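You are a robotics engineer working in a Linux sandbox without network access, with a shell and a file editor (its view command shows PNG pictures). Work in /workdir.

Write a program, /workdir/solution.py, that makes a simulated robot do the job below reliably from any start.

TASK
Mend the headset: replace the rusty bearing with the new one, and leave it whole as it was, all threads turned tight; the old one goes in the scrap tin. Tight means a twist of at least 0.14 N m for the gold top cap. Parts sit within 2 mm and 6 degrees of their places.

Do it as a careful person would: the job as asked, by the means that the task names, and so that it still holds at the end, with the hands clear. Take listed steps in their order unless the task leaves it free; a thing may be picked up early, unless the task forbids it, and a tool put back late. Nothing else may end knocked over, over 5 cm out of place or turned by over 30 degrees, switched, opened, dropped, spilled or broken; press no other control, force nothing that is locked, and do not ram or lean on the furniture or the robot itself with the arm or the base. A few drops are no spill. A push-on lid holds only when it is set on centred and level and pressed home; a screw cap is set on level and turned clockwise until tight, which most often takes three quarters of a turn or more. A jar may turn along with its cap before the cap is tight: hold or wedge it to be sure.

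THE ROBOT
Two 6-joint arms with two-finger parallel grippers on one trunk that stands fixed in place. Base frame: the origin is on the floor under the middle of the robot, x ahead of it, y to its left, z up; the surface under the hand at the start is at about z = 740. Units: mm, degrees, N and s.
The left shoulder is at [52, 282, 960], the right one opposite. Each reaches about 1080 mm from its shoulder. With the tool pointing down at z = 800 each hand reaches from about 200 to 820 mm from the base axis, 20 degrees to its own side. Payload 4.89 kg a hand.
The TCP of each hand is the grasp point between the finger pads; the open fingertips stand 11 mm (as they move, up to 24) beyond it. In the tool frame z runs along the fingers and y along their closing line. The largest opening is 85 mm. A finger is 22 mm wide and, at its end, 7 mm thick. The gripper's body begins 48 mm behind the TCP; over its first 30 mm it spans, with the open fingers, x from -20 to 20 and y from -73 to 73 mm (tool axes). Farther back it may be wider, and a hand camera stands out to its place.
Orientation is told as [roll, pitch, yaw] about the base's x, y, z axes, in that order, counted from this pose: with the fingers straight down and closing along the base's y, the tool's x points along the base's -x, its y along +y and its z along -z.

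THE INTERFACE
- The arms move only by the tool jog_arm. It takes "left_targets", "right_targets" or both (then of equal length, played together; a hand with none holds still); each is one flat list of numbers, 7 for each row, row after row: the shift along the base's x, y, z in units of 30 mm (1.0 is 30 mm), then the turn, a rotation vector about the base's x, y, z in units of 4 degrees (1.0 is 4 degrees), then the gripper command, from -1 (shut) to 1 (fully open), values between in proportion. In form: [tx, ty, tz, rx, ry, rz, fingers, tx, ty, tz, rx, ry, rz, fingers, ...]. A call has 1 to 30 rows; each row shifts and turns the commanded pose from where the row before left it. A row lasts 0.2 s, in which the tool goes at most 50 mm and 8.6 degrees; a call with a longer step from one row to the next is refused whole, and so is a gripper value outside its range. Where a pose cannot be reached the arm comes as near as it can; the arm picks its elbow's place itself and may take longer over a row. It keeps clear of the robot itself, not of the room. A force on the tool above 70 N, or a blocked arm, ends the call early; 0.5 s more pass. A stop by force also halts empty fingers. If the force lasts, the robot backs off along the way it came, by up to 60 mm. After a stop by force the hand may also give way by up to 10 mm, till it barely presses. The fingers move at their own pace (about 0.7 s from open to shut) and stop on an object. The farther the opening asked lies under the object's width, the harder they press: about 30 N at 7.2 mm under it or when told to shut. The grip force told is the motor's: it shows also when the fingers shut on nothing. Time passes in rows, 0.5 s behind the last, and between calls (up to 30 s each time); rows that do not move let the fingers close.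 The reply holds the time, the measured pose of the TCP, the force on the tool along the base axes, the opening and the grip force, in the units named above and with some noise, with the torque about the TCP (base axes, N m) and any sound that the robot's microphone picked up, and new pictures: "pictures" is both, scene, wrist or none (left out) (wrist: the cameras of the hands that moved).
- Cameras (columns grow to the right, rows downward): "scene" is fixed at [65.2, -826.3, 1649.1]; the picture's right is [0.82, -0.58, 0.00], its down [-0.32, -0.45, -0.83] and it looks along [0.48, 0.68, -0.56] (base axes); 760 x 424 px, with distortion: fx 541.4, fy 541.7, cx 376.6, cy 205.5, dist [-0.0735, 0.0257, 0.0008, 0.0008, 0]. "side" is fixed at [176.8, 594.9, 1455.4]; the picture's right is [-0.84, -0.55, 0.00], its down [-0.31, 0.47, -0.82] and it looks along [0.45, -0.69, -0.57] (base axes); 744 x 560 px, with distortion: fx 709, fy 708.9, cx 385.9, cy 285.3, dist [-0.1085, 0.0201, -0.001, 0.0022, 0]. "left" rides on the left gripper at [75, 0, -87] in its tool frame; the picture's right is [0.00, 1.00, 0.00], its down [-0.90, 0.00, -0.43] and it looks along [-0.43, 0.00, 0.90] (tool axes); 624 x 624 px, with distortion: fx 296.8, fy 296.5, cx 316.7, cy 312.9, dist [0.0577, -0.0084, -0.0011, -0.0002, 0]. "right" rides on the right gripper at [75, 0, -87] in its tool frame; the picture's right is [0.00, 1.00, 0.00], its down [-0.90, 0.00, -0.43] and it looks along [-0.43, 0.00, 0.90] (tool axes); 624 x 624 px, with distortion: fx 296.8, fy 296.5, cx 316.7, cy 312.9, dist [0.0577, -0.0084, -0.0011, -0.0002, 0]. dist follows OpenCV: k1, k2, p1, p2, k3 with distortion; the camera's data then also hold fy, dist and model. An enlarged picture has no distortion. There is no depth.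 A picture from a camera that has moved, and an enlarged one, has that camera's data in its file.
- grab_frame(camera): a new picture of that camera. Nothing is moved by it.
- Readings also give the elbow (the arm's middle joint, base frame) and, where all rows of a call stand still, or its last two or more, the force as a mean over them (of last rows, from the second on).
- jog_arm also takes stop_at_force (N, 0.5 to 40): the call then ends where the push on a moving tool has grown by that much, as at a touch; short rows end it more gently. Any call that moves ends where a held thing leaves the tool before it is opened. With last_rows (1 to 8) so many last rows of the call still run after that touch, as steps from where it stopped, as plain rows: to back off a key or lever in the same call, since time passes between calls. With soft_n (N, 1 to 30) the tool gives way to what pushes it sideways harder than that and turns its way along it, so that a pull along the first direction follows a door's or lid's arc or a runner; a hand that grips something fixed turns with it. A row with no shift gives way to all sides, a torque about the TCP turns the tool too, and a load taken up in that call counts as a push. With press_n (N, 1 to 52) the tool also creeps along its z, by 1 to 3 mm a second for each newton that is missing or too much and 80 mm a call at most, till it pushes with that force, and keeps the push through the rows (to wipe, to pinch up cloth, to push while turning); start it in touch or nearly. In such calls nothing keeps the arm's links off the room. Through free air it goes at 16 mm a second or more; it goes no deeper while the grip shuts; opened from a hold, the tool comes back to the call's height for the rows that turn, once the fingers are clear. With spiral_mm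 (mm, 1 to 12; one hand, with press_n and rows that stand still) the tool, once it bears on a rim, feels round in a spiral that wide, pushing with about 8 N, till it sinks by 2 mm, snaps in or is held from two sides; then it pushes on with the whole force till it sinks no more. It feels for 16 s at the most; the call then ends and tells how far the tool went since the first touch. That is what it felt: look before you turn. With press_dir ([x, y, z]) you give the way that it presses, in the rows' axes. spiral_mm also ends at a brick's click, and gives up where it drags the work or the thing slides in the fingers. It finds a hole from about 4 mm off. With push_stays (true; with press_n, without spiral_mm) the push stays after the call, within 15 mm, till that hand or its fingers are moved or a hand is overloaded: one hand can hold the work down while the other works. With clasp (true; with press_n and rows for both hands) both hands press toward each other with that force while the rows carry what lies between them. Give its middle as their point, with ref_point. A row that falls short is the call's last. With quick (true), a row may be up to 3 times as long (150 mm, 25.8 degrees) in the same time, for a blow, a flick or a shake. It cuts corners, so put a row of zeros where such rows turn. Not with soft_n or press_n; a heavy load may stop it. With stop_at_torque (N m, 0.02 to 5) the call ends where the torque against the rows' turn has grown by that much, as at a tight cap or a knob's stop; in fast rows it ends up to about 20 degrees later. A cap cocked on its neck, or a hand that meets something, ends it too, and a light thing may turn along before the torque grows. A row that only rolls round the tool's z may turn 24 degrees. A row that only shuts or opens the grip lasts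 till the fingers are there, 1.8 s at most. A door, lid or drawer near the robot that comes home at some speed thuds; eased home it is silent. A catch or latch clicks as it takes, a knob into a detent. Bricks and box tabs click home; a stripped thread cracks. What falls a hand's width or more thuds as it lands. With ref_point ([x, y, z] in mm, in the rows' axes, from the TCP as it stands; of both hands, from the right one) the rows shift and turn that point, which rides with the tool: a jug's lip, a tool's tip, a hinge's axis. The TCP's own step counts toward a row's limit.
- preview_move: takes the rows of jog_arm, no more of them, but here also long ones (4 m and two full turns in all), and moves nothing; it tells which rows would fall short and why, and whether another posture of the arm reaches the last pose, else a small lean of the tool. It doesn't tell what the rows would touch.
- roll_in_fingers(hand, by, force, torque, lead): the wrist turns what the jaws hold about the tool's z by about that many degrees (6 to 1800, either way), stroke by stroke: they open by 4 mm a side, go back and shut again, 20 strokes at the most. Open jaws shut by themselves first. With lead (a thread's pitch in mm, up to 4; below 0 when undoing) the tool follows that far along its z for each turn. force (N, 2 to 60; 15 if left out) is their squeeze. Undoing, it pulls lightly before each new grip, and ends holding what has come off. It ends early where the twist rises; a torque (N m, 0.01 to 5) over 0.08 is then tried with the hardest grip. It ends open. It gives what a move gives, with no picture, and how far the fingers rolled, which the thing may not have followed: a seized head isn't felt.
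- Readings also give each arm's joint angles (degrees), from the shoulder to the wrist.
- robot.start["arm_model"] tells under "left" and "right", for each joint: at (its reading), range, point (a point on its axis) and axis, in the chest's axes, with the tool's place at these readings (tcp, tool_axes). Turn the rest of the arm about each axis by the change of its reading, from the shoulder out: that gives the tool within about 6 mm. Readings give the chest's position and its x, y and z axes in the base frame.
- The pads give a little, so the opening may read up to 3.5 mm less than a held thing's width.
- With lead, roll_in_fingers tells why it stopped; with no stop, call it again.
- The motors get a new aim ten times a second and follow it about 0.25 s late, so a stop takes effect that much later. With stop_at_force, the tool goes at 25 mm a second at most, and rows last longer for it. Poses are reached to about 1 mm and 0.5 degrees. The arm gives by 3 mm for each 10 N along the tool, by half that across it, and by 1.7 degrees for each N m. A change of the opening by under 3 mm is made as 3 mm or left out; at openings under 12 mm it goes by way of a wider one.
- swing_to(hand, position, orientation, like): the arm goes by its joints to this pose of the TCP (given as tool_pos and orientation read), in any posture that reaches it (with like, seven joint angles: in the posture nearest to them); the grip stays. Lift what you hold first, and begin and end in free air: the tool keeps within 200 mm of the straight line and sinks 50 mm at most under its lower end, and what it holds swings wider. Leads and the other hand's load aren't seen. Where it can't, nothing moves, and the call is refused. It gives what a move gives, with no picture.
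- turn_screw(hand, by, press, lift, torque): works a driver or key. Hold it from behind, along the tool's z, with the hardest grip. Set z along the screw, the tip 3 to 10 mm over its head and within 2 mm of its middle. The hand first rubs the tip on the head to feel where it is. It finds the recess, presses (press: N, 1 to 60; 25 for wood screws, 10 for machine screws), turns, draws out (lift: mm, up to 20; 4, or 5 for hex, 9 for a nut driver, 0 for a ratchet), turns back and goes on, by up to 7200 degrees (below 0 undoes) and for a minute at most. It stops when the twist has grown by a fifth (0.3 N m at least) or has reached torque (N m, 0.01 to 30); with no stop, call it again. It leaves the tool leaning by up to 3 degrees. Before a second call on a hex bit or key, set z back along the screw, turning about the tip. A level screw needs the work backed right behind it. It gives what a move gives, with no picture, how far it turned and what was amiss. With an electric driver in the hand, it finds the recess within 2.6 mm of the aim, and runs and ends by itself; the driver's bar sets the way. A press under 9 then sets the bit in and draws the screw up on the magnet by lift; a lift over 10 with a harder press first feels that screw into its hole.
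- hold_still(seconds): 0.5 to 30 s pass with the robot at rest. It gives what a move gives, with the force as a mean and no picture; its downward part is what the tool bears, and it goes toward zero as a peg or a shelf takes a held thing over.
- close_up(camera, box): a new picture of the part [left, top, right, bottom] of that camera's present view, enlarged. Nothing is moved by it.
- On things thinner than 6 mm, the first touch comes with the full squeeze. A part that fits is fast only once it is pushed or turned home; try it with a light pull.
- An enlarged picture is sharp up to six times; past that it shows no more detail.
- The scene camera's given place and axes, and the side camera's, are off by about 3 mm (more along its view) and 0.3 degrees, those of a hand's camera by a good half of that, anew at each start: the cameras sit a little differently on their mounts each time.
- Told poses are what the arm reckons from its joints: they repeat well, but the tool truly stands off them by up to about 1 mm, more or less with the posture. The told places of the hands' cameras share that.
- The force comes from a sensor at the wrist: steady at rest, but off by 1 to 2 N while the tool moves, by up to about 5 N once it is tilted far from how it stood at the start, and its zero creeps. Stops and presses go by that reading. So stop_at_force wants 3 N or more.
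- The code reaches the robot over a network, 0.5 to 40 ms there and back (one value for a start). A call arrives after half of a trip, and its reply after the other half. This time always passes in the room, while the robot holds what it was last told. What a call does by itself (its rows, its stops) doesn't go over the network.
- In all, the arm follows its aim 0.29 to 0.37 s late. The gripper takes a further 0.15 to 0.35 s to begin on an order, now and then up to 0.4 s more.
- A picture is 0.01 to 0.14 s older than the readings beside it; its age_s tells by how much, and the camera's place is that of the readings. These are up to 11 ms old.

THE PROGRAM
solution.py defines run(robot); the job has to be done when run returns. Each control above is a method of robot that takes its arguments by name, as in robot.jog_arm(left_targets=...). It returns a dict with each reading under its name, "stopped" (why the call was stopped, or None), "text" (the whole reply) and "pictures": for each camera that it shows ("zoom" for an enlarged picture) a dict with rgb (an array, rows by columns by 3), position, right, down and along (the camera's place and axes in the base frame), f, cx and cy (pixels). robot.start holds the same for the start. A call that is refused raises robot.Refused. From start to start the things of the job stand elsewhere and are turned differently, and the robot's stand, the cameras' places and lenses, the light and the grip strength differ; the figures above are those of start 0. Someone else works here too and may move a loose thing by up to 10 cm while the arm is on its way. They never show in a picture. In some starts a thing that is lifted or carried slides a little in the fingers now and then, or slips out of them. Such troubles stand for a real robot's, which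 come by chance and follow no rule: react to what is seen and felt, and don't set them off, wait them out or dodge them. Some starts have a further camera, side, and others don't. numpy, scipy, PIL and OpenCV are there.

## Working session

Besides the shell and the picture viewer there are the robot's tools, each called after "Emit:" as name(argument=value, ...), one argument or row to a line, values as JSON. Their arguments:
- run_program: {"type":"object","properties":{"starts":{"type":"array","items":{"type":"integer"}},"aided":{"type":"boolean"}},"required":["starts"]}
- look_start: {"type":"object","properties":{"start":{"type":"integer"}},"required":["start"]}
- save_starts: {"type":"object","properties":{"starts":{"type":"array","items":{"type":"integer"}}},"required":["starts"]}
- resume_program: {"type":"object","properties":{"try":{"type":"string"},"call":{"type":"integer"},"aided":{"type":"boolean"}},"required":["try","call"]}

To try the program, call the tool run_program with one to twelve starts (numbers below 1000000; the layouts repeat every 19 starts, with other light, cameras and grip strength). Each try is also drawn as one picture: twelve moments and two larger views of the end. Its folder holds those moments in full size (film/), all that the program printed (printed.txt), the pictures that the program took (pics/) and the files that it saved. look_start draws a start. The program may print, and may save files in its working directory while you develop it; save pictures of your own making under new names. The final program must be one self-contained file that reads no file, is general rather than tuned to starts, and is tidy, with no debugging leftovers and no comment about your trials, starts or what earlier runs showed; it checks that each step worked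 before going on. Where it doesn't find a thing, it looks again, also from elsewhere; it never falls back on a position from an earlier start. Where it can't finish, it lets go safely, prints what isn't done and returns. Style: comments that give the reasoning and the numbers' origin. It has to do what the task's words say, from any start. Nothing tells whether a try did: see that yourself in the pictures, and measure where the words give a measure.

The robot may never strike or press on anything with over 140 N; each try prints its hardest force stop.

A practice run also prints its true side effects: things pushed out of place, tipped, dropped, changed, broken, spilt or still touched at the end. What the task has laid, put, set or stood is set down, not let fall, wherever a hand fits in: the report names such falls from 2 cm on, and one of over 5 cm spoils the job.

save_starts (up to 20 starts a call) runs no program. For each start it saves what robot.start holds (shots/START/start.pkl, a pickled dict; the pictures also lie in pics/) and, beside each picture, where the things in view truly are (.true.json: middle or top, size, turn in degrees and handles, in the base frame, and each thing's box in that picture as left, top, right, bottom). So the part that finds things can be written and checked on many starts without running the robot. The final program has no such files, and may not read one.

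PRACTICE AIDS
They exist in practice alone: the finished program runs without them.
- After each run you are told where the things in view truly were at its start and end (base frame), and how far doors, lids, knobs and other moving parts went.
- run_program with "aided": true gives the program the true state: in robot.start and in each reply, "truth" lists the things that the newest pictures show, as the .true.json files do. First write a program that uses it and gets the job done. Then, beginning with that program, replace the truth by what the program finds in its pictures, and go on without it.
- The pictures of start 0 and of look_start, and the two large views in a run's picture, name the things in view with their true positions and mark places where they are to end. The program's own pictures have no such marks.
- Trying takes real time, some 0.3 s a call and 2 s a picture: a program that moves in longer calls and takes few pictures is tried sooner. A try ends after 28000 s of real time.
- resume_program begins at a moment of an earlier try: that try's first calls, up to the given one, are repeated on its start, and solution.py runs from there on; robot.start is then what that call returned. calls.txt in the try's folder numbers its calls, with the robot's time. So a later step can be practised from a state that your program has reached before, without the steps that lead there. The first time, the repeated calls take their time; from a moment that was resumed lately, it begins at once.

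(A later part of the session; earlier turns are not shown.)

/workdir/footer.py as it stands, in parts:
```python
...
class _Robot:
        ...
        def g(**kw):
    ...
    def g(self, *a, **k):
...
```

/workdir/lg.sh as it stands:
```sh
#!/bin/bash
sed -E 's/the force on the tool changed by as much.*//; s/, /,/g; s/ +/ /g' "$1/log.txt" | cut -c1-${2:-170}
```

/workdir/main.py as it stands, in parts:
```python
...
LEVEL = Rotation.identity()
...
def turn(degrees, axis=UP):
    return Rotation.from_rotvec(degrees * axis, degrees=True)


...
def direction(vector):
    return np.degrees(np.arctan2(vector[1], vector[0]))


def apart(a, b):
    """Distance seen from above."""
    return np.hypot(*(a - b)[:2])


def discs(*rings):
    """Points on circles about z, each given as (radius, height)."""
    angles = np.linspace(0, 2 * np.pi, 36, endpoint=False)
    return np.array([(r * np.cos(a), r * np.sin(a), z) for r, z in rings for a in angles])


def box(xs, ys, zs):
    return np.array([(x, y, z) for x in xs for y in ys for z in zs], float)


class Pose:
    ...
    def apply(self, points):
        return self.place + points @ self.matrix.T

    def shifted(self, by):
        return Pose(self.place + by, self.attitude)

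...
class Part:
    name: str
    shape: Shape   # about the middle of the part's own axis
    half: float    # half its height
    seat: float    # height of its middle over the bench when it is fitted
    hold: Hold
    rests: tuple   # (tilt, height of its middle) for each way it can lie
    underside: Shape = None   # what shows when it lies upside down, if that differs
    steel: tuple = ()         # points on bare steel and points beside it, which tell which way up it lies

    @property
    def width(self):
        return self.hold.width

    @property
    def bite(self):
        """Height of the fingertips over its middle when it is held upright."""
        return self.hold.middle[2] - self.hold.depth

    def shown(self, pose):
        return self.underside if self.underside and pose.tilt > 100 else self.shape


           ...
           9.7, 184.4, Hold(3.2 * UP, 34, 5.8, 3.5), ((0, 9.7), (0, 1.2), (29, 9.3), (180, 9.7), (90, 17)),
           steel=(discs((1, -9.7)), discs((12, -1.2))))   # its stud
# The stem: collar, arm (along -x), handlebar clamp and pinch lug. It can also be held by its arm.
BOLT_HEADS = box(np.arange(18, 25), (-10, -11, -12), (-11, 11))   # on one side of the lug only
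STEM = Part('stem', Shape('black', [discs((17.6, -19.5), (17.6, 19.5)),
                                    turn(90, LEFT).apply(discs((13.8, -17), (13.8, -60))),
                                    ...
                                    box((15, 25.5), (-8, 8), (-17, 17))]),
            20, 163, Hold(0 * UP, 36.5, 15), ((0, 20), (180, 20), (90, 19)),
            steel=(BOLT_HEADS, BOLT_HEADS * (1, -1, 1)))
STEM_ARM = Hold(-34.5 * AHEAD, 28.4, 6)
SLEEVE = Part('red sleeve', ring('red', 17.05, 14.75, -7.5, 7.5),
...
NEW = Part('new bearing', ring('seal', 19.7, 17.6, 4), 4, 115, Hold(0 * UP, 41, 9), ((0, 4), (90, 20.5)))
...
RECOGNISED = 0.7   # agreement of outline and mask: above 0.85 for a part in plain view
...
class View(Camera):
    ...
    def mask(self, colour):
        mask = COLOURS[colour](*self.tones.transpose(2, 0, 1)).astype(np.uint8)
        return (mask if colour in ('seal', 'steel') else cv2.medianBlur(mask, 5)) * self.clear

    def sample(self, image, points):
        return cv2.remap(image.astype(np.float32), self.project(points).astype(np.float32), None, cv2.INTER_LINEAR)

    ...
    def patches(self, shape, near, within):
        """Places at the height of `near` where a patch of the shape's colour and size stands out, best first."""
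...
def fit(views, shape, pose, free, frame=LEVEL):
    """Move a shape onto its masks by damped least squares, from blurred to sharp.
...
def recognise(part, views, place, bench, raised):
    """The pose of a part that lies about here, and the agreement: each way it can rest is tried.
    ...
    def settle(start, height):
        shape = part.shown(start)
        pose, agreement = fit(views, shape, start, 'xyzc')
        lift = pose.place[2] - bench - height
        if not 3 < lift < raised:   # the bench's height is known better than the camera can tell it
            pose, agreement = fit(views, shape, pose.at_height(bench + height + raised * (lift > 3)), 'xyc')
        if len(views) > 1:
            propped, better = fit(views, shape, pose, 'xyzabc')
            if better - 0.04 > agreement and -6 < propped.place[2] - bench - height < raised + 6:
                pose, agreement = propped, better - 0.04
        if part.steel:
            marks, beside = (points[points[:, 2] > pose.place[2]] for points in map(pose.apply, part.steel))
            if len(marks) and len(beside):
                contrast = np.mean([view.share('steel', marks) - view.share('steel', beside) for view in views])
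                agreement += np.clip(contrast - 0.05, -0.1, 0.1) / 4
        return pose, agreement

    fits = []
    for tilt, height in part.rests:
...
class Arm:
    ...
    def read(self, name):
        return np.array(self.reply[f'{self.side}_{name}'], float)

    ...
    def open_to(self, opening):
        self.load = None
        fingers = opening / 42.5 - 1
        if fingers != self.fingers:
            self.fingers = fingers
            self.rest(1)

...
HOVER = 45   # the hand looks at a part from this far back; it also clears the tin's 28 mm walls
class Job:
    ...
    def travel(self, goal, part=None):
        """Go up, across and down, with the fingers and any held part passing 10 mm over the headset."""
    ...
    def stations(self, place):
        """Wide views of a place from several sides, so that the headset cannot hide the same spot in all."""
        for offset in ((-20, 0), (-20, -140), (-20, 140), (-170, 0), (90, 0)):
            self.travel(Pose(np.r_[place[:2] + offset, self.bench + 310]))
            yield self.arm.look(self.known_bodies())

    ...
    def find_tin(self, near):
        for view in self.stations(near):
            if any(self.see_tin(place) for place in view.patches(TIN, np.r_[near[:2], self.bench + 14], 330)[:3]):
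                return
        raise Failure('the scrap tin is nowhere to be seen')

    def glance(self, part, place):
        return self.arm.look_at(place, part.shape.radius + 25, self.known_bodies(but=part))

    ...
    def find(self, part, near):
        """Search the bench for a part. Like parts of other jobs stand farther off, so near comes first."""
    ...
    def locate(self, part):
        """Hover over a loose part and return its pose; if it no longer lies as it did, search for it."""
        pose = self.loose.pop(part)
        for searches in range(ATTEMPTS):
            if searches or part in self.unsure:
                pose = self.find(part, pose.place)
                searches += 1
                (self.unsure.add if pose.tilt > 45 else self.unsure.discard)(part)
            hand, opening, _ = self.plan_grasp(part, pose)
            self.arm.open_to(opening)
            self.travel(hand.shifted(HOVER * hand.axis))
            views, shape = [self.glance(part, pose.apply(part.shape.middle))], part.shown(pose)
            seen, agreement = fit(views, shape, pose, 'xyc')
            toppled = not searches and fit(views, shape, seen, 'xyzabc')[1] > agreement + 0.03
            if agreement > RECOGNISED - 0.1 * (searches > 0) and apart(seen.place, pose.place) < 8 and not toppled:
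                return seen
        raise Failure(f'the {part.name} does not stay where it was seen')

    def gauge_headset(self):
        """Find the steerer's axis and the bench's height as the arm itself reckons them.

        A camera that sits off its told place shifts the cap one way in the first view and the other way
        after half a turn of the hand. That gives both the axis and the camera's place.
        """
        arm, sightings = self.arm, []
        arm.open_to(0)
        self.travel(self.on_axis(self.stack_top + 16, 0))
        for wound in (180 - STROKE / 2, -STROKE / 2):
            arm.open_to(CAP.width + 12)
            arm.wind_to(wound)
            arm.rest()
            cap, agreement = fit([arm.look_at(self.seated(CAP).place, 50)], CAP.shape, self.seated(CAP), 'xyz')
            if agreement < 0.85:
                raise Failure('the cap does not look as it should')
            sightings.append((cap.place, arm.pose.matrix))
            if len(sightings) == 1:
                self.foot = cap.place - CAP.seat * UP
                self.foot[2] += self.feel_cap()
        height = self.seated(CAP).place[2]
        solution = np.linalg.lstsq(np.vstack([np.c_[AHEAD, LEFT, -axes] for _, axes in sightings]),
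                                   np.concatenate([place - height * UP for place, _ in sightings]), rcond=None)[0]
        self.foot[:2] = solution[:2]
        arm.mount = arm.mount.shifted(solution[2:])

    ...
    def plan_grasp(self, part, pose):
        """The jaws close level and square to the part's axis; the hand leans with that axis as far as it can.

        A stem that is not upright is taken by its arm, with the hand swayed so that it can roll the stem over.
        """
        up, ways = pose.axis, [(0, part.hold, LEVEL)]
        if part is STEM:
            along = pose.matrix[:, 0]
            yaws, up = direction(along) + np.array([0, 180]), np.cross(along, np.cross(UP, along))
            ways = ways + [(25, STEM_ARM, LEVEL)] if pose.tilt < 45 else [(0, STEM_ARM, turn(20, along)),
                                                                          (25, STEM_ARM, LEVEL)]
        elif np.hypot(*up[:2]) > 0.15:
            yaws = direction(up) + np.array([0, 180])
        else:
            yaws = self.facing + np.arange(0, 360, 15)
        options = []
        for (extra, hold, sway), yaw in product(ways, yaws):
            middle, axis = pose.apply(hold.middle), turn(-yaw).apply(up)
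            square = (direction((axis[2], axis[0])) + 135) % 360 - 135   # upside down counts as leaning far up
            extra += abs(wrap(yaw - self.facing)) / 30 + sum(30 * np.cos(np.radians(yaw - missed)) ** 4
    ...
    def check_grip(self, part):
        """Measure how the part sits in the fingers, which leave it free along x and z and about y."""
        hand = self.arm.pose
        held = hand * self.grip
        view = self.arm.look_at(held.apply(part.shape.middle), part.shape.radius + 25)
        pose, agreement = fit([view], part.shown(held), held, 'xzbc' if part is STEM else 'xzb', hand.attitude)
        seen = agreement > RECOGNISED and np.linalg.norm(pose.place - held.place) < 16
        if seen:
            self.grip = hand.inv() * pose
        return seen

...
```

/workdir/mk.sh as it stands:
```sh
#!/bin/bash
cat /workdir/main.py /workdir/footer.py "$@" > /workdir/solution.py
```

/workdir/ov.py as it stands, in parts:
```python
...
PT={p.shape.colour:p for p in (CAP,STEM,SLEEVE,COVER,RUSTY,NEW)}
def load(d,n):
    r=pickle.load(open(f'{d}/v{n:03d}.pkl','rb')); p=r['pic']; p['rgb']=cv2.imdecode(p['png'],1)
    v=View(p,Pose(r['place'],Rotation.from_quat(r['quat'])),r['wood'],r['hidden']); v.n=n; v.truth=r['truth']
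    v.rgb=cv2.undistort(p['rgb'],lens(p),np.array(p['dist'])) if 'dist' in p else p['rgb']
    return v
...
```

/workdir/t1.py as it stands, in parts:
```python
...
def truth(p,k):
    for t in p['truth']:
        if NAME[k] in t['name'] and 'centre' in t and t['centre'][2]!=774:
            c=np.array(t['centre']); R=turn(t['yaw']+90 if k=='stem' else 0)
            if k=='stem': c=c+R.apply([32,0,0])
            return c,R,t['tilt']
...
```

```bash
cd /workdir && python3 - <<'E'
s=open('main.py').read()
def rep(a,b):
    global s
    assert s.count(a)==1,(s.count(a),a)
    s=s.replace(a,b)
rep("""    steel: tuple = ()         # points on bare steel and points beside it, which tell which way up it lies
""","""    steel: np.ndarray = None  # points on bare steel that tell which way round it lies
""")
rep("steel=(discs((1, -9.7)), discs((12, -1.2))))   # its stud","steel=discs((1, -9.2)))   # its stud")
rep("""            steel=(BOLT_HEADS, BOLT_HEADS * (1, -1, 1)))
""","""            steel=np.vstack([box((20, 22, 24), (-10.5, -12.5), (-10, 10)),   # bolt heads on one side of the lug
                             box((-86, -84, -82), (-14, 14), (-13.5, 13.5))]))   # and on the clamp
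""")
rep("""BOLT_HEADS = box(np.arange(18, 25), (-10, -11, -12), (-11, 11))   # on one side of the lug only
""","")
rep("((0, 20), (180, 20), (90, 19))","((0, 20), (180, 20), (90, 19), (-90, 19))")
a=s.index("        if part.steel:\n"); b=s.index("        return pose, agreement\n\n    fits = []")
s=s[:a]+'''        if part.steel is not None:   # each point on its upper side votes for or against
            marks = pose.apply(part.steel)
            seen = np.mean([view.sample(view.mask('steel'), marks[None]) for view in views], axis=0)
            agreement += 0.2 * np.mean((seen - 0.3) * (marks[:, 2] > pose.place[2] - 3))
'''+s[b:]
a=s.index("        pose = self.loose.pop(part)\n        for searches"); b=s.index("    def gauge_headset(")
s=s[:a]+'''        pose = self.loose.pop(part)
        if part not in self.unsure:
            hand, opening, _ = self.plan_grasp(part, pose)
            self.arm.open_to(opening)
            self.travel(hand.shifted(HOVER * hand.axis))
            views = [self.glance(part, pose.apply(part.shape.middle))]
            seen, agreement = fit(views, part.shape, pose, 'xyc')
            toppled = fit(views, part.shape, seen, 'xyzabc')[1] > agreement + 0.03
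            if agreement > RECOGNISED and apart(seen.place, pose.place) < 8 and not toppled:
                return seen
        pose = self.find(part, pose.place)
        (self.unsure.add if pose.tilt > 45 else self.unsure.discard)(part)
        return pose

'''+s[b:]
rep("""            for view in self.stations(near):
                places = view.patches(part.shape""","""            needed -= 0.12 * (part is NEW)   # blur tells more on a seal that is 2 mm wide
            for view in self.stations(near):
                places = view.patches(part.shape""")
rep("""        seen = agreement > RECOGNISED and np.linalg.norm(pose.place - held.place) < 16
""","""        slide = np.linalg.norm(pose.apply(part.shape.middle) - held.apply(part.shape.middle))
        seen = agreement > RECOGNISED and slide < 18   # a fit that has run farther than the pads are long is wrong
""")
rep("""            ways = ways + [(25, STEM_ARM, LEVEL)] if pose.tilt < 45 else [(0, STEM_ARM, turn(20, along)),
                                                                          (25, STEM_ARM, LEVEL)]
""","""            if pose.tilt > 45:
                ways = [(0, STEM_ARM, turn(np.copysign(20, pose.matrix[2, 1]), along))]
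            ways.append((25, STEM_ARM, LEVEL))
""")
open('main.py','w').write(s)
E
cat > rr.py <<'E'
# offline replay of two-view recognitions
import sys,re,time
from ov import *
np.set_printoptions(suppress=True,precision=1,linewidth=200)
PN={p.name:p for p in PT.values()}
which=sys.argv[1].split(',')
for d in sys.argv[2:]:
    seen=set()
    for l in open(d+'/rec.txt'):
        r=eval(l); name,ns,place,bench=r[:4]; raised=r[4] if len(r)==6 else 0; truth=r[-1]
        if len(ns)<2 or not any(w in name for w in which) or truth in seen: continue
        seen.add(truth); t=time.time()
        po,a=recognise(PN[name],[load(d,n) for n in ns],np.array(place),bench,raised)
        m=po.apply(PN[name].shape.middle*(name=='stem'))
        print(d[-7:],ns,name[-6:],m,f'hd{direction(po.matrix[:,0]):.0f} t{po.tilt:.0f} y{po.matrix[2,1]:.0f} a{a:.2f}',truth[5:],f'{time.time()-t:.0f}s')
E
python3 rr.py stem,cap runs/022_start* runs/021_start*
```

```text
start35 [28, 29] stem [ 654.1 -203.7  760.5] hd43 t0 y0 a0.95 mid [ 654. -203.  760.] yaw44.0 tilt0 3s
start35 [47, 48] op cap [541.6 153.7 741.7] hd19 t0 y0 a0.98 [542. 154. 741.] yaw109.0 tilt0 1s
start36 [74, 75] stem [541.7 482.1 759.9] hd-0 t0 y0 a0.97 mid [540. 482. 760.] yaw0.0 tilt0 3s
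start36 [81, 82] stem [616.6 520.5 759.9] hd59 t0 y0 a0.94 mid [615. 520. 760.] yaw59.0 tilt0 3s
start36 [107, 108] op cap [590.  559.3 749.6] hd-0 t180 y0 a1.12 [589. 559. 750.] yaw-6.0 tilt180 1s
start36 [114, 115] op cap [630.1 575.  741.1] hd-1 t0 y0 a0.98 [630. 574. 741.] yaw23.0 tilt0 1s
start43 [26, 27] stem [544.8 -22.5 750.8] hd157 t42 y1 a0.76 mid [538. -31. 760.] yaw56.0 tilt90 5s
start43 [36, 37] stem [472.9 -85.3 760.3] hd14 t180 y0 a0.96 mid [471. -86. 760.] yaw194.0 tilt180 3s
start43 [44, 45] stem [476.5 -94.7 759.3] hd15 t90 y1 a0.91 mid [475. -95. 759.] yaw-75.0 tilt90 3s
start43 [50, 51] stem [476.5 -94.3 759.3] hd14 t90 y1 a0.91 mid [475. -95. 759.] yaw-74.0 tilt90 4s
start43 [59, 60] stem [508.2 -68.8 759.3] hd-180 t90 y1 a0.93 mid [506. -70. 759.] yaw92.0 tilt90 3s
start43 [77, 78] op cap [518.   35.1 741.5] hd11 t0 y0 a0.98 [518.  34. 741.] yaw70.0 tilt0 1s
start43 [83, 84] op cap [468.8  57.4 741.5] hd11 t0 y0 a0.97 [469.  57. 741.] yaw60.0 tilt0 2s
start43 [89, 90] op cap [500.3  22.9 750. ] hd0 t180 y0 a1.12 [500.  22. 750.] yaw-72.0 tilt180 2s
start27 [28, 29] stem [388.2  81.5 760.4] hd86 t180 y0 a0.76 mid [676. 275. 759.] yaw179.0 tilt90 9s
start27 [37, 38] stem [590.2 137.9 760.4] hd15 t0 y0 a1.00 mid [589. 137. 760.] yaw15.0 tilt0 5s
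start27 [43, 44] stem [583.7 229.9 760.4] hd12 t0 y0 a1.00 mid [582. 229. 760.] yaw12.0 tilt0 5s
start27 [60, 61] op cap [552.2 292.  741.6] hd-1 t0 y0 a0.98 [552. 292. 741.] yaw143.0 tilt0 2s
start27 [65, 66] op cap [554.5 291.9 757.4] hd-179 t90 y1 a0.88 [554. 291. 757.] yaw90.0 tilt90 3s
start27 [71, 72] op cap [583.   79.1 750.1] hd5 t180 y0 a1.01 [583.  79. 741.] yaw56.0 tilt0 3s
start27 [77, 78] op cap [676.9  83.8 750.1] hd10 t180 y0 a0.78 [676.  84. 750.] yaw-32.0 tilt180 4s
start27 [248, 249] stem [392.6  47.4 759.4] hd-82 t90 y1 a0.63 mid [616. 166. 760.] yaw50.0 tilt90 9s
start27 [262, 263] stem [616.2 167.1 759.4] hd-40 t90 y-1 a1.04 mid [616. 166. 759.] yaw50.0 tilt90 5s
start35 [28, 29] stem [ 684.4 -286.4  760.3] hd19 t180 y0 a0.93 mid [ 684. -286.  760.] yaw199.0 tilt180 6s
start35 [33, 34] stem [ 684.2 -286.   760.3] hd19 t180 y0 a0.93 mid [ 684. -285.  760.] yaw199.0 tilt180 6s
start35 [50, 51] stem [ 676.6 -106.9  792.1] hd25 t99 y0 a0.84 mid [ 670. -109.  798.] yaw60.0 tilt90 9s
start35 [57, 58] stem [ 692.6 -146.6  759.3] hd62 t90 y-1 a0.99 mid [ 693. -144.  760.] yaw150.0 tilt90 7s
start35 [211, 212] op cap [614.9 171.8 750. ] hd-3 t180 y0 a1.06 [614. 172. 754.] yaw75.0 tilt163 3s
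start35 [241, 242] op cap [584.2 -41.3 757.3] hd152 t90 y1 a0.83 [584. -41. 757.] yaw243.0 tilt90 3s
start36 [26, 27] stem [551.  459.1 760. ] hd-11 t0 y0 a1.00 mid [549. 459. 760.] yaw-11.0 tilt0 5s
start36 [43, 44] op cap [647.2 571.  749.7] hd16 t180 y0 a1.02 [646. 571. 741.] yaw-16.0 tilt0 3s
start36 [50, 51] op cap [615.7 568.5 749.7] hd23 t180 y0 a0.78 [614. 568. 750.] yaw138.0 tilt180 3s
start36 [251, 252] stem [650.  425.4 760. ] hd6 t0 y0 a1.00 mid [648. 426. 760.] yaw6.0 tilt0 4s
start36 [260, 261] stem [592.  483.2 760. ] hd12 t0 y0 a1.01 mid [590. 483. 760.] yaw12.0 tilt0 5s
start43 [25, 26] stem [446.2 -11.5 760.4] hd-27 t180 y0 a0.99 mid [446. -13. 760.] yaw153.0 tilt180 6s
start43 [32, 33] stem [532.6  10.  759.4] hd21 t90 y1 a0.98 mid [532.   9. 759.] yaw-68.0 tilt90 5s
```

```bash
cd /workdir && ./mk.sh && cp main.py main_v4.py
```

```text
(no output)
```

Emit:
run_program(
  starts=[57,58,59,60,61,62,63,64,65,66],
  aided=true,
)

```text
start 57: the program ran to its end; ended at 572 s after 375 calls; force stops 0; side effects: none; picture: runs/023_start57/film.png
truly, at the start (base frame, mm): green head tube middle [605.0, 25.0, 815.0], turned -90.0 degrees; new bearing middle [588.0, -87.0, 762.0], turned -90.0 degrees; black bearing cover middle [605.0, 25.0, 862.0], turned -90.0 degrees; red steerer sleeve middle [605.0, 25.0, 875.0], turned -90.0 degrees; short black stem middle [573.0, 25.0, 903.0], turned -90.0 degrees; gold top cap middle [605.0, 25.0, 924.0], turned -90.0 degrees; scrap tin top [678.0, -127.0, 744.0], turned -80.0 degrees; scrap tin middle [678.0, -127.0, 754.0], turned -80.0 degrees; black cog spacer middle [575.0, 310.0, 761.0], turned -90.0 degrees; black cog spacer middle [645.0, 310.0, 761.0], turned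 -90.0 degrees; black cog spacer middle [575.0, 380.0, 761.0], turned -90.0 degrees
truly, at the end (base frame, mm): green head tube middle [605.0, 25.0, 815.0], turned -90.0 degrees; new bearing middle [605.0, 25.0, 855.0], turned -90.0 degrees; black bearing cover middle [605.0, 25.0, 862.0], turned -89.0 degrees; red steerer sleeve middle [605.0, 25.0, 875.0], turned -89.0 degrees; short black stem middle [573.0, 25.0, 903.0], turned -90.0 degrees; gold top cap middle [605.0, 25.0, 924.0], turned 132.0 degrees; rusty bearing middle [679.0, -124.0, 748.0], turned -90.0 degrees; scrap tin top [678.0, -127.0, 744.0], turned -80.0 degrees; scrap tin middle [678.0, -127.0, 754.0], turned -80.0 degrees; black cog spacer middle [575.0, 310.0, 761.0], turned -90.0 degrees
The headset is mended and the rusty bearing is in the tin.
t 571.9 calls 375 views 93 cpu 42

start 58: the program ran to its end; ended at 577 s after 371 calls; force stops 0; side effects: none; picture: runs/023_start58/film.png
truly, at the start (base frame, mm): green head tube middle [905.0, -175.0, 815.0], turned -90.0 degrees; new bearing middle [888.0, -287.0, 762.0], turned -90.0 degrees; black bearing cover middle [905.0, -175.0, 862.0], turned -90.0 degrees; red steerer sleeve middle [905.0, -175.0, 875.0], turned -90.0 degrees; short black stem middle [873.0, -175.0, 903.0], turned -90.0 degrees; gold top cap middle [905.0, -175.0, 924.0], turned -90.0 degrees; rusty bearing middle [905.0, -175.0, 855.0], turned -90.0 degrees; scrap tin top [895.0, -381.0, 744.0], turned 19.0 degrees
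truly, at the end (base frame, mm): green head tube middle [905.0, -175.0, 815.0], turned -90.0 degrees; new bearing middle [905.0, -175.0, 855.0], turned -91.0 degrees; black bearing cover middle [905.0, -175.0, 862.0], turned -90.0 degrees; red steerer sleeve middle [905.0, -175.0, 875.0], turned -90.0 degrees; short black stem middle [873.0, -175.0, 903.0], turned -91.0 degrees; gold top cap middle [905.0, -175.0, 924.0], turned 130.0 degrees; rusty bearing middle [895.0, -383.0, 748.0], turned -120.0 degrees; scrap tin top [895.0, -381.0, 744.0], turned 19.0 degrees; scrap tin middle [895.0, -381.0, 754.0], turned 19.0 degrees; black cog spacer middle [875.0, 110.0, 761.0], turned -90.0 degrees
The headset is mended and the rusty bearing is in the tin.
t 576.7 calls 371 views 90 cpu 40

start 59: the program ran to its end; ended at 475 s after 286 calls; force stops 0; side effects: none; picture: runs/023_start59/film.png
truly, at the start (base frame, mm): green head tube middle [655.0, -25.0, 815.0], turned -90.0 degrees; new bearing middle [638.0, -137.0, 762.0], turned -90.0 degrees; black bearing cover middle [655.0, -25.0, 862.0], turned -90.0 degrees; red steerer sleeve middle [655.0, -25.0, 875.0], turned -90.0 degrees; short black stem middle [623.0, -25.0, 903.0], turned -90.0 degrees; gold top cap middle [655.0, -25.0, 924.0], turned -90.0 degrees; scrap tin top [728.0, -212.0, 744.0], turned -92.0 degrees; black cog spacer middle [625.0, 260.0, 761.0], turned -90.0 degrees; scrap tin middle [728.0, -212.0, 754.0], turned -92.0 degrees
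truly, at the end (base frame, mm): green head tube middle [655.0, -25.0, 815.0], turned -90.0 degrees; new bearing middle [655.0, -25.0, 855.0], turned -90.0 degrees; black bearing cover middle [655.0, -25.0, 862.0], turned -90.0 degrees; red steerer sleeve middle [655.0, -25.0, 875.0], turned -90.0 degrees; short black stem middle [623.0, -25.0, 903.0], turned -90.0 degrees; gold top cap middle [655.0, -25.0, 924.0], turned 127.0 degrees; rusty bearing middle [725.0, -213.0, 748.0], turned -90.0 degrees; scrap tin top [728.0, -212.0, 744.0], turned -92.0 degrees; scrap tin middle [728.0, -212.0, 754.0], turned -92.0 degrees; black cog spacer middle [625.0, 260.0, 761.0], turned -90.0 degrees
The headset is mended and the rusty bearing is in the tin.
t 474.9 calls 286 views 39 cpu 12

start 60: the program ran to its end; ended at 476 s after 302 calls; force stops 0; side effects: none; picture: runs/023_start60/film.png
truly, at the start (base frame, mm): green head tube middle [605.0, 225.0, 815.0], turned -90.0 degrees; new bearing middle [588.0, 113.0, 762.0], turned -90.0 degrees; black bearing cover middle [605.0, 225.0, 862.0], turned -90.0 degrees; red steerer sleeve middle [605.0, 225.0, 875.0], turned -90.0 degrees; short black stem middle [573.0, 225.0, 903.0], turned -90.0 degrees; gold top cap middle [605.0, 225.0, 924.0], turned -90.0 degrees; scrap tin top [682.0, 41.0, 744.0], turned -80.0 degrees
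truly, at the end (base frame, mm): green head tube middle [605.0, 225.0, 815.0], turned -90.0 degrees; new bearing middle [605.0, 225.0, 855.0], turned -90.0 degrees; black bearing cover middle [605.0, 225.0, 862.0], turned -78.0 degrees; red steerer sleeve middle [605.0, 225.0, 875.0], turned -90.0 degrees; short black stem middle [573.0, 225.0, 903.0], turned -90.0 degrees; gold top cap middle [605.0, 225.0, 924.0], turned 119.0 degrees; rusty bearing middle [684.0, 42.0, 748.0], turned -90.0 degrees; scrap tin top [682.0, 41.0, 744.0], turned -80.0 degrees; scrap tin middle [682.0, 41.0, 754.0], turned -80.0 degrees; black cog spacer middle [575.0, 510.0, 761.0], turned -90.0 degrees
The headset is mended and the rusty bearing is in the tin.
t 476.2 calls 302 views 39 cpu 11

start 61: the program ran to its end; ended at 485 s after 301 calls; force stops 0; side effects: none; picture: runs/023_start61/film.png
truly, at the start (base frame, mm): green head tube middle [855.0, 75.0, 815.0], turned -90.0 degrees; new bearing middle [838.0, -37.0, 762.0], turned -90.0 degrees; black bearing cover middle [855.0, 75.0, 862.0], turned -90.0 degrees; red steerer sleeve middle [855.0, 75.0, 875.0], turned -90.0 degrees; short black stem middle [823.0, 75.0, 903.0], turned -90.0 degrees; gold top cap middle [855.0, 75.0, 924.0], turned -90.0 degrees; scrap tin top [927.0, -88.0, 744.0], turned -80.0 degrees
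truly, at the end (base frame, mm): green head tube middle [855.0, 75.0, 815.0], turned -90.0 degrees; new bearing middle [855.0, 75.0, 855.0], turned -89.0 degrees; black bearing cover middle [855.0, 75.0, 862.0], turned -21.0 degrees; red steerer sleeve middle [855.0, 75.0, 876.0], turned -90.0 degrees; short black stem middle [823.0, 75.0, 903.0], turned -90.0 degrees; gold top cap middle [855.0, 75.0, 924.0], turned 127.0 degrees; rusty bearing middle [929.0, -88.0, 748.0], turned -90.0 degrees; scrap tin top [927.0, -88.0, 744.0], turned -80.0 degrees; scrap tin middle [927.0, -88.0, 754.0], turned -80.0 degrees; black cog spacer middle [825.0, 360.0, 761.0], turned -90.0 degrees
The headset is mended and the rusty bearing is in the tin.
t 485.3 calls 301 views 46 cpu 17

start 62: the program ran to its end; ended at 498 s after 302 calls; force stops 0; side effects: none; picture: runs/023_start62/film.png
truly, at the start (base frame, mm): green head tube middle [705.0, 25.0, 815.0], turned -90.0 degrees; new bearing middle [688.0, -87.0, 762.0], turned -90.0 degrees; black bearing cover middle [705.0, 25.0, 862.0], turned -90.0 degrees; red steerer sleeve middle [705.0, 25.0, 875.0], turned -90.0 degrees; short black stem middle [673.0, 25.0, 903.0], turned -90.0 degrees; gold top cap middle [705.0, 25.0, 924.0], turned -90.0 degrees; rusty bearing middle [705.0, 25.0, 855.0], turned -90.0 degrees; scrap tin top [631.0, -184.0, 744.0], turned -1.0 degrees; scrap tin middle [631.0, -184.0, 754.0], turned -1.0 degrees; red junior jersey middle [873.0, -351.0, 772.0], its own corners (two of the hem, then the upper outer ends) [[794.0, -355.0, 741.0], [866.0, -347.0, 741.0], [922.0, -449.0, 741.0], [818.0, -274.0, 741.0]], the middle of its top edge [957.0, -373.0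, 745.0], 21% lying open; black cog spacer middle [675.0, 310.0, 761.0], turned -90.0 degrees
truly, at the end (base frame, mm): green head tube middle [705.0, 25.0, 815.0], turned -90.0 degrees; new bearing middle [705.0, 25.0, 855.0], turned -90.0 degrees; black bearing cover middle [705.0, 25.0, 862.0], turned -135.0 degrees; red steerer sleeve middle [705.0, 25.0, 875.0], turned -90.0 degrees; short black stem middle [673.0, 25.0, 903.0], turned -91.0 degrees; gold top cap middle [705.0, 25.0, 924.0], turned 127.0 degrees; rusty bearing middle [630.0, -184.0, 748.0], turned -30.0 degrees; scrap tin top [631.0, -184.0, 744.0], turned -1.0 degrees; scrap tin middle [631.0, -184.0, 754.0], turned -1.0 degrees; black cog spacer middle [675.0, 310.0, 761.0], turned -90.0 degrees
The headset is mended and the rusty bearing is in the tin.
t 498.4 calls 302 views 47 cpu 18

start 63: the program ran to its end; ended at 609 s after 395 calls; force stops 0; side effects: none; picture: runs/023_start63/film.png
truly, at the start (base frame, mm): green head tube middle [555.0, -225.0, 815.0], turned -90.0 degrees; new bearing middle [538.0, -337.0, 762.0], turned -90.0 degrees; black bearing cover middle [555.0, -225.0, 862.0], turned -90.0 degrees; red steerer sleeve middle [555.0, -225.0, 875.0], turned -90.0 degrees; short black stem middle [523.0, -225.0, 903.0], turned -90.0 degrees; gold top cap middle [555.0, -225.0, 924.0], turned -90.0 degrees; scrap tin top [631.0, -374.0, 744.0], turned -92.0 degrees; black cog spacer middle [525.0, 60.0, 761.0], turned -90.0 degrees; black cog spacer middle [525.0, 130.0, 761.0], turned -90.0 degrees; black cog spacer middle [595.0, 60.0, 761.0], turned -90.0 degrees; gold base shim middle [595.0, 130.0, 761.0], turned -90.0 degrees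; black cog spacer middle [525.0, 200.0, 761.0], turned -90.0 degrees; black cog spacer middle [665.0, 60.0, 761.0], turned -90.0 degrees; black cog spacer middle [595.0, 200.0, 761.0], turned -90.0 degrees; black cog spacer middle [665.0, 130.0, 761.0], turned -90.0 degrees
truly, at the end (base frame, mm): green head tube middle [555.0, -225.0, 815.0], turned -90.0 degrees; new bearing middle [555.0, -225.0, 855.0], turned -90.0 degrees; black bearing cover middle [555.0, -225.0, 862.0], turned -89.0 degrees; red steerer sleeve middle [555.0, -225.0, 875.0], turned -89.0 degrees; short black stem middle [523.0, -225.0, 903.0], turned -90.0 degrees; gold top cap middle [555.0, -225.0, 924.0], turned 139.0 degrees; rusty bearing middle [632.0, -374.0, 748.0], turned -146.0 degrees; scrap tin top [631.0, -374.0, 744.0], turned -92.0 degrees; scrap tin middle [631.0, -374.0, 754.0], turned -92.0 degrees; black cog spacer middle [525.0, 60.0, 761.0], turned -90.0 degrees
The headset is mended and the rusty bearing is in the tin.
t 609.0 calls 395 views 102 cpu 54

start 64: the program ran to its end; ended at 490 s after 306 calls; force stops 0; side effects: none; picture: runs/023_start64/film.png
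truly, at the start (base frame, mm): green head tube middle [655.0, 375.0, 815.0], turned -90.0 degrees; new bearing middle [638.0, 263.0, 762.0], turned -90.0 degrees; black bearing cover middle [655.0, 375.0, 862.0], turned -90.0 degrees; red steerer sleeve middle [655.0, 375.0, 875.0], turned -90.0 degrees; short black stem middle [623.0, 375.0, 903.0], turned -90.0 degrees; gold top cap middle [655.0, 375.0, 924.0], turned -90.0 degrees; scrap tin top [683.0, 166.0, 744.0], turned -175.0 degrees; black cog spacer middle [625.0, 660.0, 761.0], turned -90.0 degrees
truly, at the end (base frame, mm): green head tube middle [655.0, 375.0, 815.0], turned -90.0 degrees; new bearing middle [655.0, 375.0, 855.0], turned -90.0 degrees; black bearing cover middle [655.0, 375.0, 862.0], turned -90.0 degrees; red steerer sleeve middle [655.0, 375.0, 875.0], turned -90.0 degrees; short black stem middle [623.0, 375.0, 903.0], turned -91.0 degrees; gold top cap middle [655.0, 375.0, 924.0], turned 135.0 degrees; rusty bearing middle [684.0, 163.0, 748.0], turned -135.0 degrees; scrap tin top [683.0, 166.0, 744.0], turned -175.0 degrees; scrap tin middle [683.0, 166.0, 754.0], turned -175.0 degrees; black cog spacer middle [625.0, 660.0, 761.0], turned -90.0 degrees
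The headset is mended and the rusty bearing is in the tin.
t 490.4 calls 306 views 41 cpu 13

start 65: the program ran to its end; ended at 483 s after 295 calls; force stops 0; side effects: none; picture: runs/023_start65/film.png
truly, at the start (base frame, mm): green head tube middle [755.0, 275.0, 815.0], turned -90.0 degrees; new bearing middle [738.0, 163.0, 762.0], turned -90.0 degrees; black bearing cover middle [755.0, 275.0, 862.0], turned -90.0 degrees; red steerer sleeve middle [755.0, 275.0, 875.0], turned -90.0 degrees; short black stem middle [723.0, 275.0, 903.0], turned -90.0 degrees; gold top cap middle [755.0, 275.0, 924.0], turned -90.0 degrees; rusty bearing middle [755.0, 275.0, 855.0], turned -90.0 degrees; scrap tin top [825.0, 94.0, 744.0], turned -95.0 degrees
truly, at the end (base frame, mm): green head tube middle [755.0, 275.0, 815.0], turned -90.0 degrees; new bearing middle [755.0, 275.0, 855.0], turned -90.0 degrees; black bearing cover middle [755.0, 275.0, 862.0], turned -90.0 degrees; red steerer sleeve middle [755.0, 275.0, 875.0], turned -90.0 degrees; short black stem middle [723.0, 275.0, 903.0], turned -91.0 degrees; gold top cap middle [755.0, 275.0, 924.0], turned 130.0 degrees; rusty bearing middle [822.0, 95.0, 748.0], turned -90.0 degrees; scrap tin top [825.0, 94.0, 744.0], turned -95.0 degrees; scrap tin middle [825.0, 94.0, 754.0], turned -95.0 degrees; black cog spacer middle [725.0, 560.0, 761.0], turned -90.0 degrees
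The headset is mended and the rusty bearing is in the tin.
t 482.7 calls 295 views 45 cpu 14

start 66: the program ran to its end; ended at 446 s after 278 calls; force stops 0; side effects: none; picture: runs/023_start66/film.png
truly, at the start (base frame, mm): green head tube middle [705.0, 25.0, 815.0], turned -90.0 degrees; new bearing middle [688.0, -87.0, 762.0], turned -90.0 degrees; black bearing cover middle [705.0, 25.0, 862.0], turned -90.0 degrees; red steerer sleeve middle [705.0, 25.0, 875.0], turned -90.0 degrees; short black stem middle [673.0, 25.0, 903.0], turned -90.0 degrees; gold top cap middle [705.0, 25.0, 924.0], turned -90.0 degrees; scrap tin top [781.0, -111.0, 744.0], turned -95.0 degrees
truly, at the end (base frame, mm): green head tube middle [705.0, 25.0, 815.0], turned -90.0 degrees; new bearing middle [705.0, 25.0, 855.0], turned -90.0 degrees; black bearing cover middle [705.0, 25.0, 862.0], turned -90.0 degrees; red steerer sleeve middle [705.0, 25.0, 875.0], turned -90.0 degrees; short black stem middle [673.0, 25.0, 903.0], turned -91.0 degrees; gold top cap middle [705.0, 25.0, 924.0], turned 128.0 degrees; rusty bearing middle [781.0, -112.0, 748.0], turned -90.0 degrees; scrap tin top [781.0, -111.0, 744.0], turned -95.0 degrees; scrap tin middle [781.0, -111.0, 754.0], turned -95.0 degrees; black cog spacer middle [675.0, 310.0, 761.0], turned -90.0 degrees
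The headset is mended and the rusty bearing is in the tin.
t 445.6 calls 278 views 37 cpu 10
```

```bash
cd /workdir && cat > ev.sh <<'E'
#!/bin/bash
for d in "$@"; do echo "== $d $(grep -B3 '< tighten' $d/log.txt | grep -o 'Tz [-0-9.]*' | tr '\n' ' ')"; ./lg.sh $d 400 | grep -E '= recognise.*v[0-9]+ v[0-9]+|RAISED|passed its|check_grip False|set_down False|bring_over *$|slide_on False|screw_on False|scrap False|sound|heard|short' | grep -v -E '< (lay_aside|bring_over|slide_on|screw_on|carry|scrap) RAISED' | sed -E 's/grip <\[([^]]*)\]/g[\1]/; s/abs <[^>]*> //; s/gold top cap/cap/; s/red sleeve/slv/; s/bearing cover/cov/; s/rusty bearing/rus/; s/new bearing/new/; s/< //; s/= recognise/R/; s/ c[0-9]+ / /; s/ +/ /g; s/ v[0-9]+ v[0-9]+//' | cut -c1-140; done
E
chmod +x ev.sh; ./ev.sh runs/023_start*
```

```text
== runs/023_start57 Tz 0.02 Tz 0.21 Tz 0.23 
 13.3 R new (<[588.9 -84.2 762. ] yaw0.4 tilt0.0> 0.55) TRUE [588. -87. 762.] yaw0.0 tilt0
 22.8 R new (<[588.9 -84.4 761.8] yaw3.8 tilt0.0> 0.59) TRUE [588. -87. 762.] yaw0.0 tilt0
 32.5 R new (<[595.1 -87.3 757.2] yaw-129.4 tilt52.7> 0.57) TRUE [588. -87. 762.] yaw0.0 tilt0
 41.8 R new (<[588.5 -84. 763.6] yaw-2.8 tilt0.0> 0.56) TRUE [588. -87. 762.] yaw0.0 tilt0
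 50.1 R new (<[594.6 -87.1 758.8] yaw-91.4 tilt55.1> 0.56) TRUE [588. -87. 762.] yaw0.0 tilt0
 59.6 R new (<[589.2 -84.4 762.3] yaw1.9 tilt0.0> 0.54) TRUE [588. -87. 762.] yaw0.0 tilt0
 67.7 R new (<[590.1 -84. 761.5] yaw24.6 tilt126.1> 0.53) TRUE [588. -87. 762.] yaw0.0 tilt0
 77.4 R new (<[589.5 -84.4 762.7] yaw5.4 tilt2.7> 0.53) TRUE [588. -87. 762.] yaw0.0 tilt0
 86.4 R new (<[589. -84.2 762.8] yaw0.0 tilt0.0> 0.53) TRUE [588. -87. 762.] yaw0.0 tilt0
 97.6 R new (<[589.9 -84.2 762. ] yaw22.8 tilt125.6> 0.56) TRUE [588. -87. 762.] yaw0.0 tilt0
 106.5 R new (<[589.4 -84.2 762.2] yaw2.4 tilt0.0> 0.55) TRUE [588. -87. 762.] yaw0.0 tilt0
 116.0 R new (<[589.6 -84.4 761.6] yaw2.6 tilt0.0> 0.54) TRUE [588. -87. 762.] yaw0.0 tilt0
 125.5 R new (<[595.9 -87.7 754.6] yaw-122.6 tilt51.2> 0.58) TRUE [588. -87. 762.] yaw0.0 tilt0
 344.2 R new (<[587.7 -87.9 759.3] yaw2.0 tilt0.0> 0.89) TRUE [588. -87. 762.] yaw0.0 tilt0
== runs/023_start58 Tz -0.02 Tz 0.16 Tz 0.2 
 21.1 R new (<[ 888.2 -288.1 759.5] yaw-1.4 tilt0.0> 0.68) TRUE [ 888. -287. 762.] yaw0.0 tilt0
 29.0 R new (<[ 888.1 -288.4 759.9] yaw-1.1 tilt0.0> 0.68) TRUE [ 888. -287. 762.] yaw0.0 tilt0
 38.2 R new (<[ 888. -288. 759.5] yaw21.4 tilt0.0> 0.67) TRUE [ 888. -287. 762.] yaw0.0 tilt0
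 46.8 R new (<[ 888.3 -288.2 759.4] yaw2.5 tilt0.0> 0.63) TRUE [ 888. -287. 762.] yaw0.0 tilt0
 55.0 R new (<[ 887.8 -288.1 759.6] yaw-1.4 tilt0.0> 0.67) TRUE [ 888. -287. 762.] yaw0.0 tilt0
 66.1 R new (<[ 888.1 -288.3 760. ] yaw0.1 tilt0.0> 0.60) TRUE [ 888. -287. 762.] yaw0.0 tilt0
 73.4 R new (<[ 888. -288.3 760. ] yaw7.6 tilt0.0> 0.64) TRUE [ 888. -287. 762.] yaw0.0 tilt0
 82.3 R new (<[ 887.8 -288.1 760.2] yaw-0.0 tilt0.0> 0.72) TRUE [ 888. -287. 762.] yaw0.0 tilt0
 94.3 R new (<[ 888.1 -287.9 759.6] yaw6.6 tilt0.0> 0.66) TRUE [ 888. -287. 762.] yaw0.0 tilt0
 105.7 R new (<[ 888.1 -287.9 759.8] yaw1.7 tilt0.0> 0.62) TRUE [ 888. -287. 762.] yaw0.0 tilt0
 116.6 R new (<[ 887.9 -288.2 759.9] yaw-1.5 tilt0.0> 0.63) TRUE [ 888. -287. 762.] yaw0.0 tilt0
 126.2 R new (<[ 888.2 -288.1 759.6] yaw-1.9 tilt0.0> 0.67) TRUE [ 888. -287. 762.] yaw0.0 tilt0
 340.0 R new (<[ 887.9 -287.3 762. ] yaw-0.3 tilt0.0> 0.90) TRUE [ 888. -287. 762.] yaw0.0 tilt0
== runs/023_start59 Tz 0.02 Tz 0.18 Tz 0.22 
 14.7 R new (<[ 638.1 -137.5 756.3] yaw0.1 tilt0.0> 0.73) TRUE [ 638. -137. 762.] yaw0.0 tilt0
 228.6 R new (<[ 638.6 -136.9 762.4] yaw1.9 tilt0.0> 0.91) TRUE [ 638. -137. 762.] yaw0.0 tilt0
== runs/023_start60 Tz 0.15 Tz 0.2 Tz 0.24 
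 14.1 R new (<[587.6 114.9 766.8] yaw-1.8 tilt0.0> 0.80) TRUE [588. 113. 762.] yaw0.0 tilt0
 169.5 take_off RAISED Slipped()
 243.2 R new (<[587.6 113.3 763.2] yaw2.1 tilt0.0> 0.88) TRUE [588. 113. 762.] yaw0.0 tilt0
== runs/023_start61 Tz 0.12 Tz 0.17 Tz 0.2 
 21.1 R new (<[837.8 -37. 760.6] yaw1.5 tilt0.0> 0.95) TRUE [838. -37. 762.] yaw0.0 tilt0
 258.8 pick_up RAISED Slipped()
 274.9 R cov (<[650.8 -39.9 746. ] yaw14.8 tilt0.0> 0.97) TRUE [651. -40. 746.] yaw0.0 tilt0
== runs/023_start62 Tz 0.0 Tz 0.19 Tz 0.23 
 17.1 R new (<[686.6 -86.5 764. ] yaw1.5 tilt0.0> 0.74) TRUE [688. -87. 762.] yaw0.0 tilt0
 233.4 R new (<[687.3 -87.8 761.9] yaw0.7 tilt0.0> 0.95) TRUE [688. -87. 762.] yaw0.0 tilt0
 274.4 pick_up RAISED Slipped()
 288.8 R cov (<[541.3 186.6 745.5] yaw-0.3 tilt0.0> 0.96) TRUE [542. 187. 746.] yaw30.0 tilt0
== runs/023_start63 Tz -0.03 Tz -0.04 Tz 0.16 
 15.8 R new (<[ 538.5 -335.5 760.8] yaw-0.3 tilt0.0> 0.63) TRUE [ 538. -337. 762.] yaw0.0 tilt0
 23.1 R new (<[ 538.2 -335.3 761.2] yaw-0.4 tilt0.0> 0.65) TRUE [ 538. -337. 762.] yaw0.0 tilt0
 31.2 R new (<[ 538.4 -335.4 761.2] yaw-0.0 tilt0.0> 0.62) TRUE [ 538. -337. 762.] yaw0.0 tilt0
 40.4 R new (<[ 538.1 -335.5 761.8] yaw12.7 tilt0.0> 0.67) TRUE [ 538. -337. 762.] yaw0.0 tilt0
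 50.6 R new (<[ 538.7 -335.3 761.1] yaw0.9 tilt0.0> 0.58) TRUE [ 538. -337. 762.] yaw0.0 tilt0
 57.6 R new (<[ 538.5 -335.2 761.4] yaw2.4 tilt0.0> 0.61) TRUE [ 538. -337. 762.] yaw0.0 tilt0
 64.7 R new (<[ 538.3 -335.3 760.8] yaw-1.2 tilt0.0> 0.70) TRUE [ 538. -337. 762.] yaw0.0 tilt0
 73.6 R new (<[ 538.2 -335.4 761.2] yaw0.8 tilt0.0> 0.64) TRUE [ 538. -337. 762.] yaw0.0 tilt0
 85.3 R new (<[ 538.7 -335.5 760.5] yaw-1.6 tilt0.0> 0.63) TRUE [ 538. -337. 762.] yaw0.0 tilt0
 94.6 R new (<[ 538.5 -335.3 761.3] yaw-1.7 tilt0.0> 0.65) TRUE [ 538. -337. 762.] yaw0.0 tilt0
 106.8 R new (<[ 538.7 -335.4 761.2] yaw24.0 tilt1.2> 0.62) TRUE [ 538. -337. 762.] yaw0.0 tilt0
 117.2 R new (<[ 538.5 -335.3 760.6] yaw-0.6 tilt0.0> 0.63) TRUE [ 538. -337. 762.] yaw0.0 tilt0
 125.1 R new (<[ 538.1 -335.3 761.6] yaw-0.8 tilt0.0> 0.66) TRUE [ 538. -337. 762.] yaw0.0 tilt0
 138.7 R new (<[ 538.4 -335.3 761.3] yaw1.7 tilt0.0> 0.73) TRUE [ 538. -337. 762.] yaw0.0 tilt0
 148.6 R new (<[ 538.2 -335.4 761.4] yaw0.2 tilt0.0> 0.65) TRUE [ 538. -337. 762.] yaw0.0 tilt0
 333.0 set_down RAISED Slipped()
 348.8 R rus (<[ 629.9 -382.4 750.4] yaw-0.8 tilt0.0> 0.90) TRUE [ 631. -383. 748.] yaw4.0 tilt0
== runs/023_start64 Tz 0.14 Tz 0.16 Tz 0.19 
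 17.2 R new (<[637.7 262.3 763.4] yaw-0.1 tilt0.0> 0.84) TRUE [638. 263. 762.] yaw0.0 tilt0
 197.4 take_off RAISED Slipped()
 250.8 R new (<[637.6 262.9 763.2] yaw1.5 tilt0.0> 0.92) TRUE [638. 263. 762.] yaw0.0 tilt0
== runs/023_start65 Tz -0.01 Tz 0.15 Tz 0.19 
 29.5 R new (<[737.6 163.3 757.3] yaw-0.1 tilt0.0> 0.85) TRUE [738. 163. 762.] yaw0.0 tilt0
 241.4 R new (<[737.3 162.7 762.1] yaw0.1 tilt0.0> 0.93) TRUE [738. 163. 762.] yaw0.0 tilt0
== runs/023_start66 Tz 0.16 Tz 0.16 Tz 0.23 
 18.2 R new (<[688.1 -87.3 761.7] yaw-0.5 tilt0.0> 0.87) TRUE [688. -87. 762.] yaw0.0 tilt0
```

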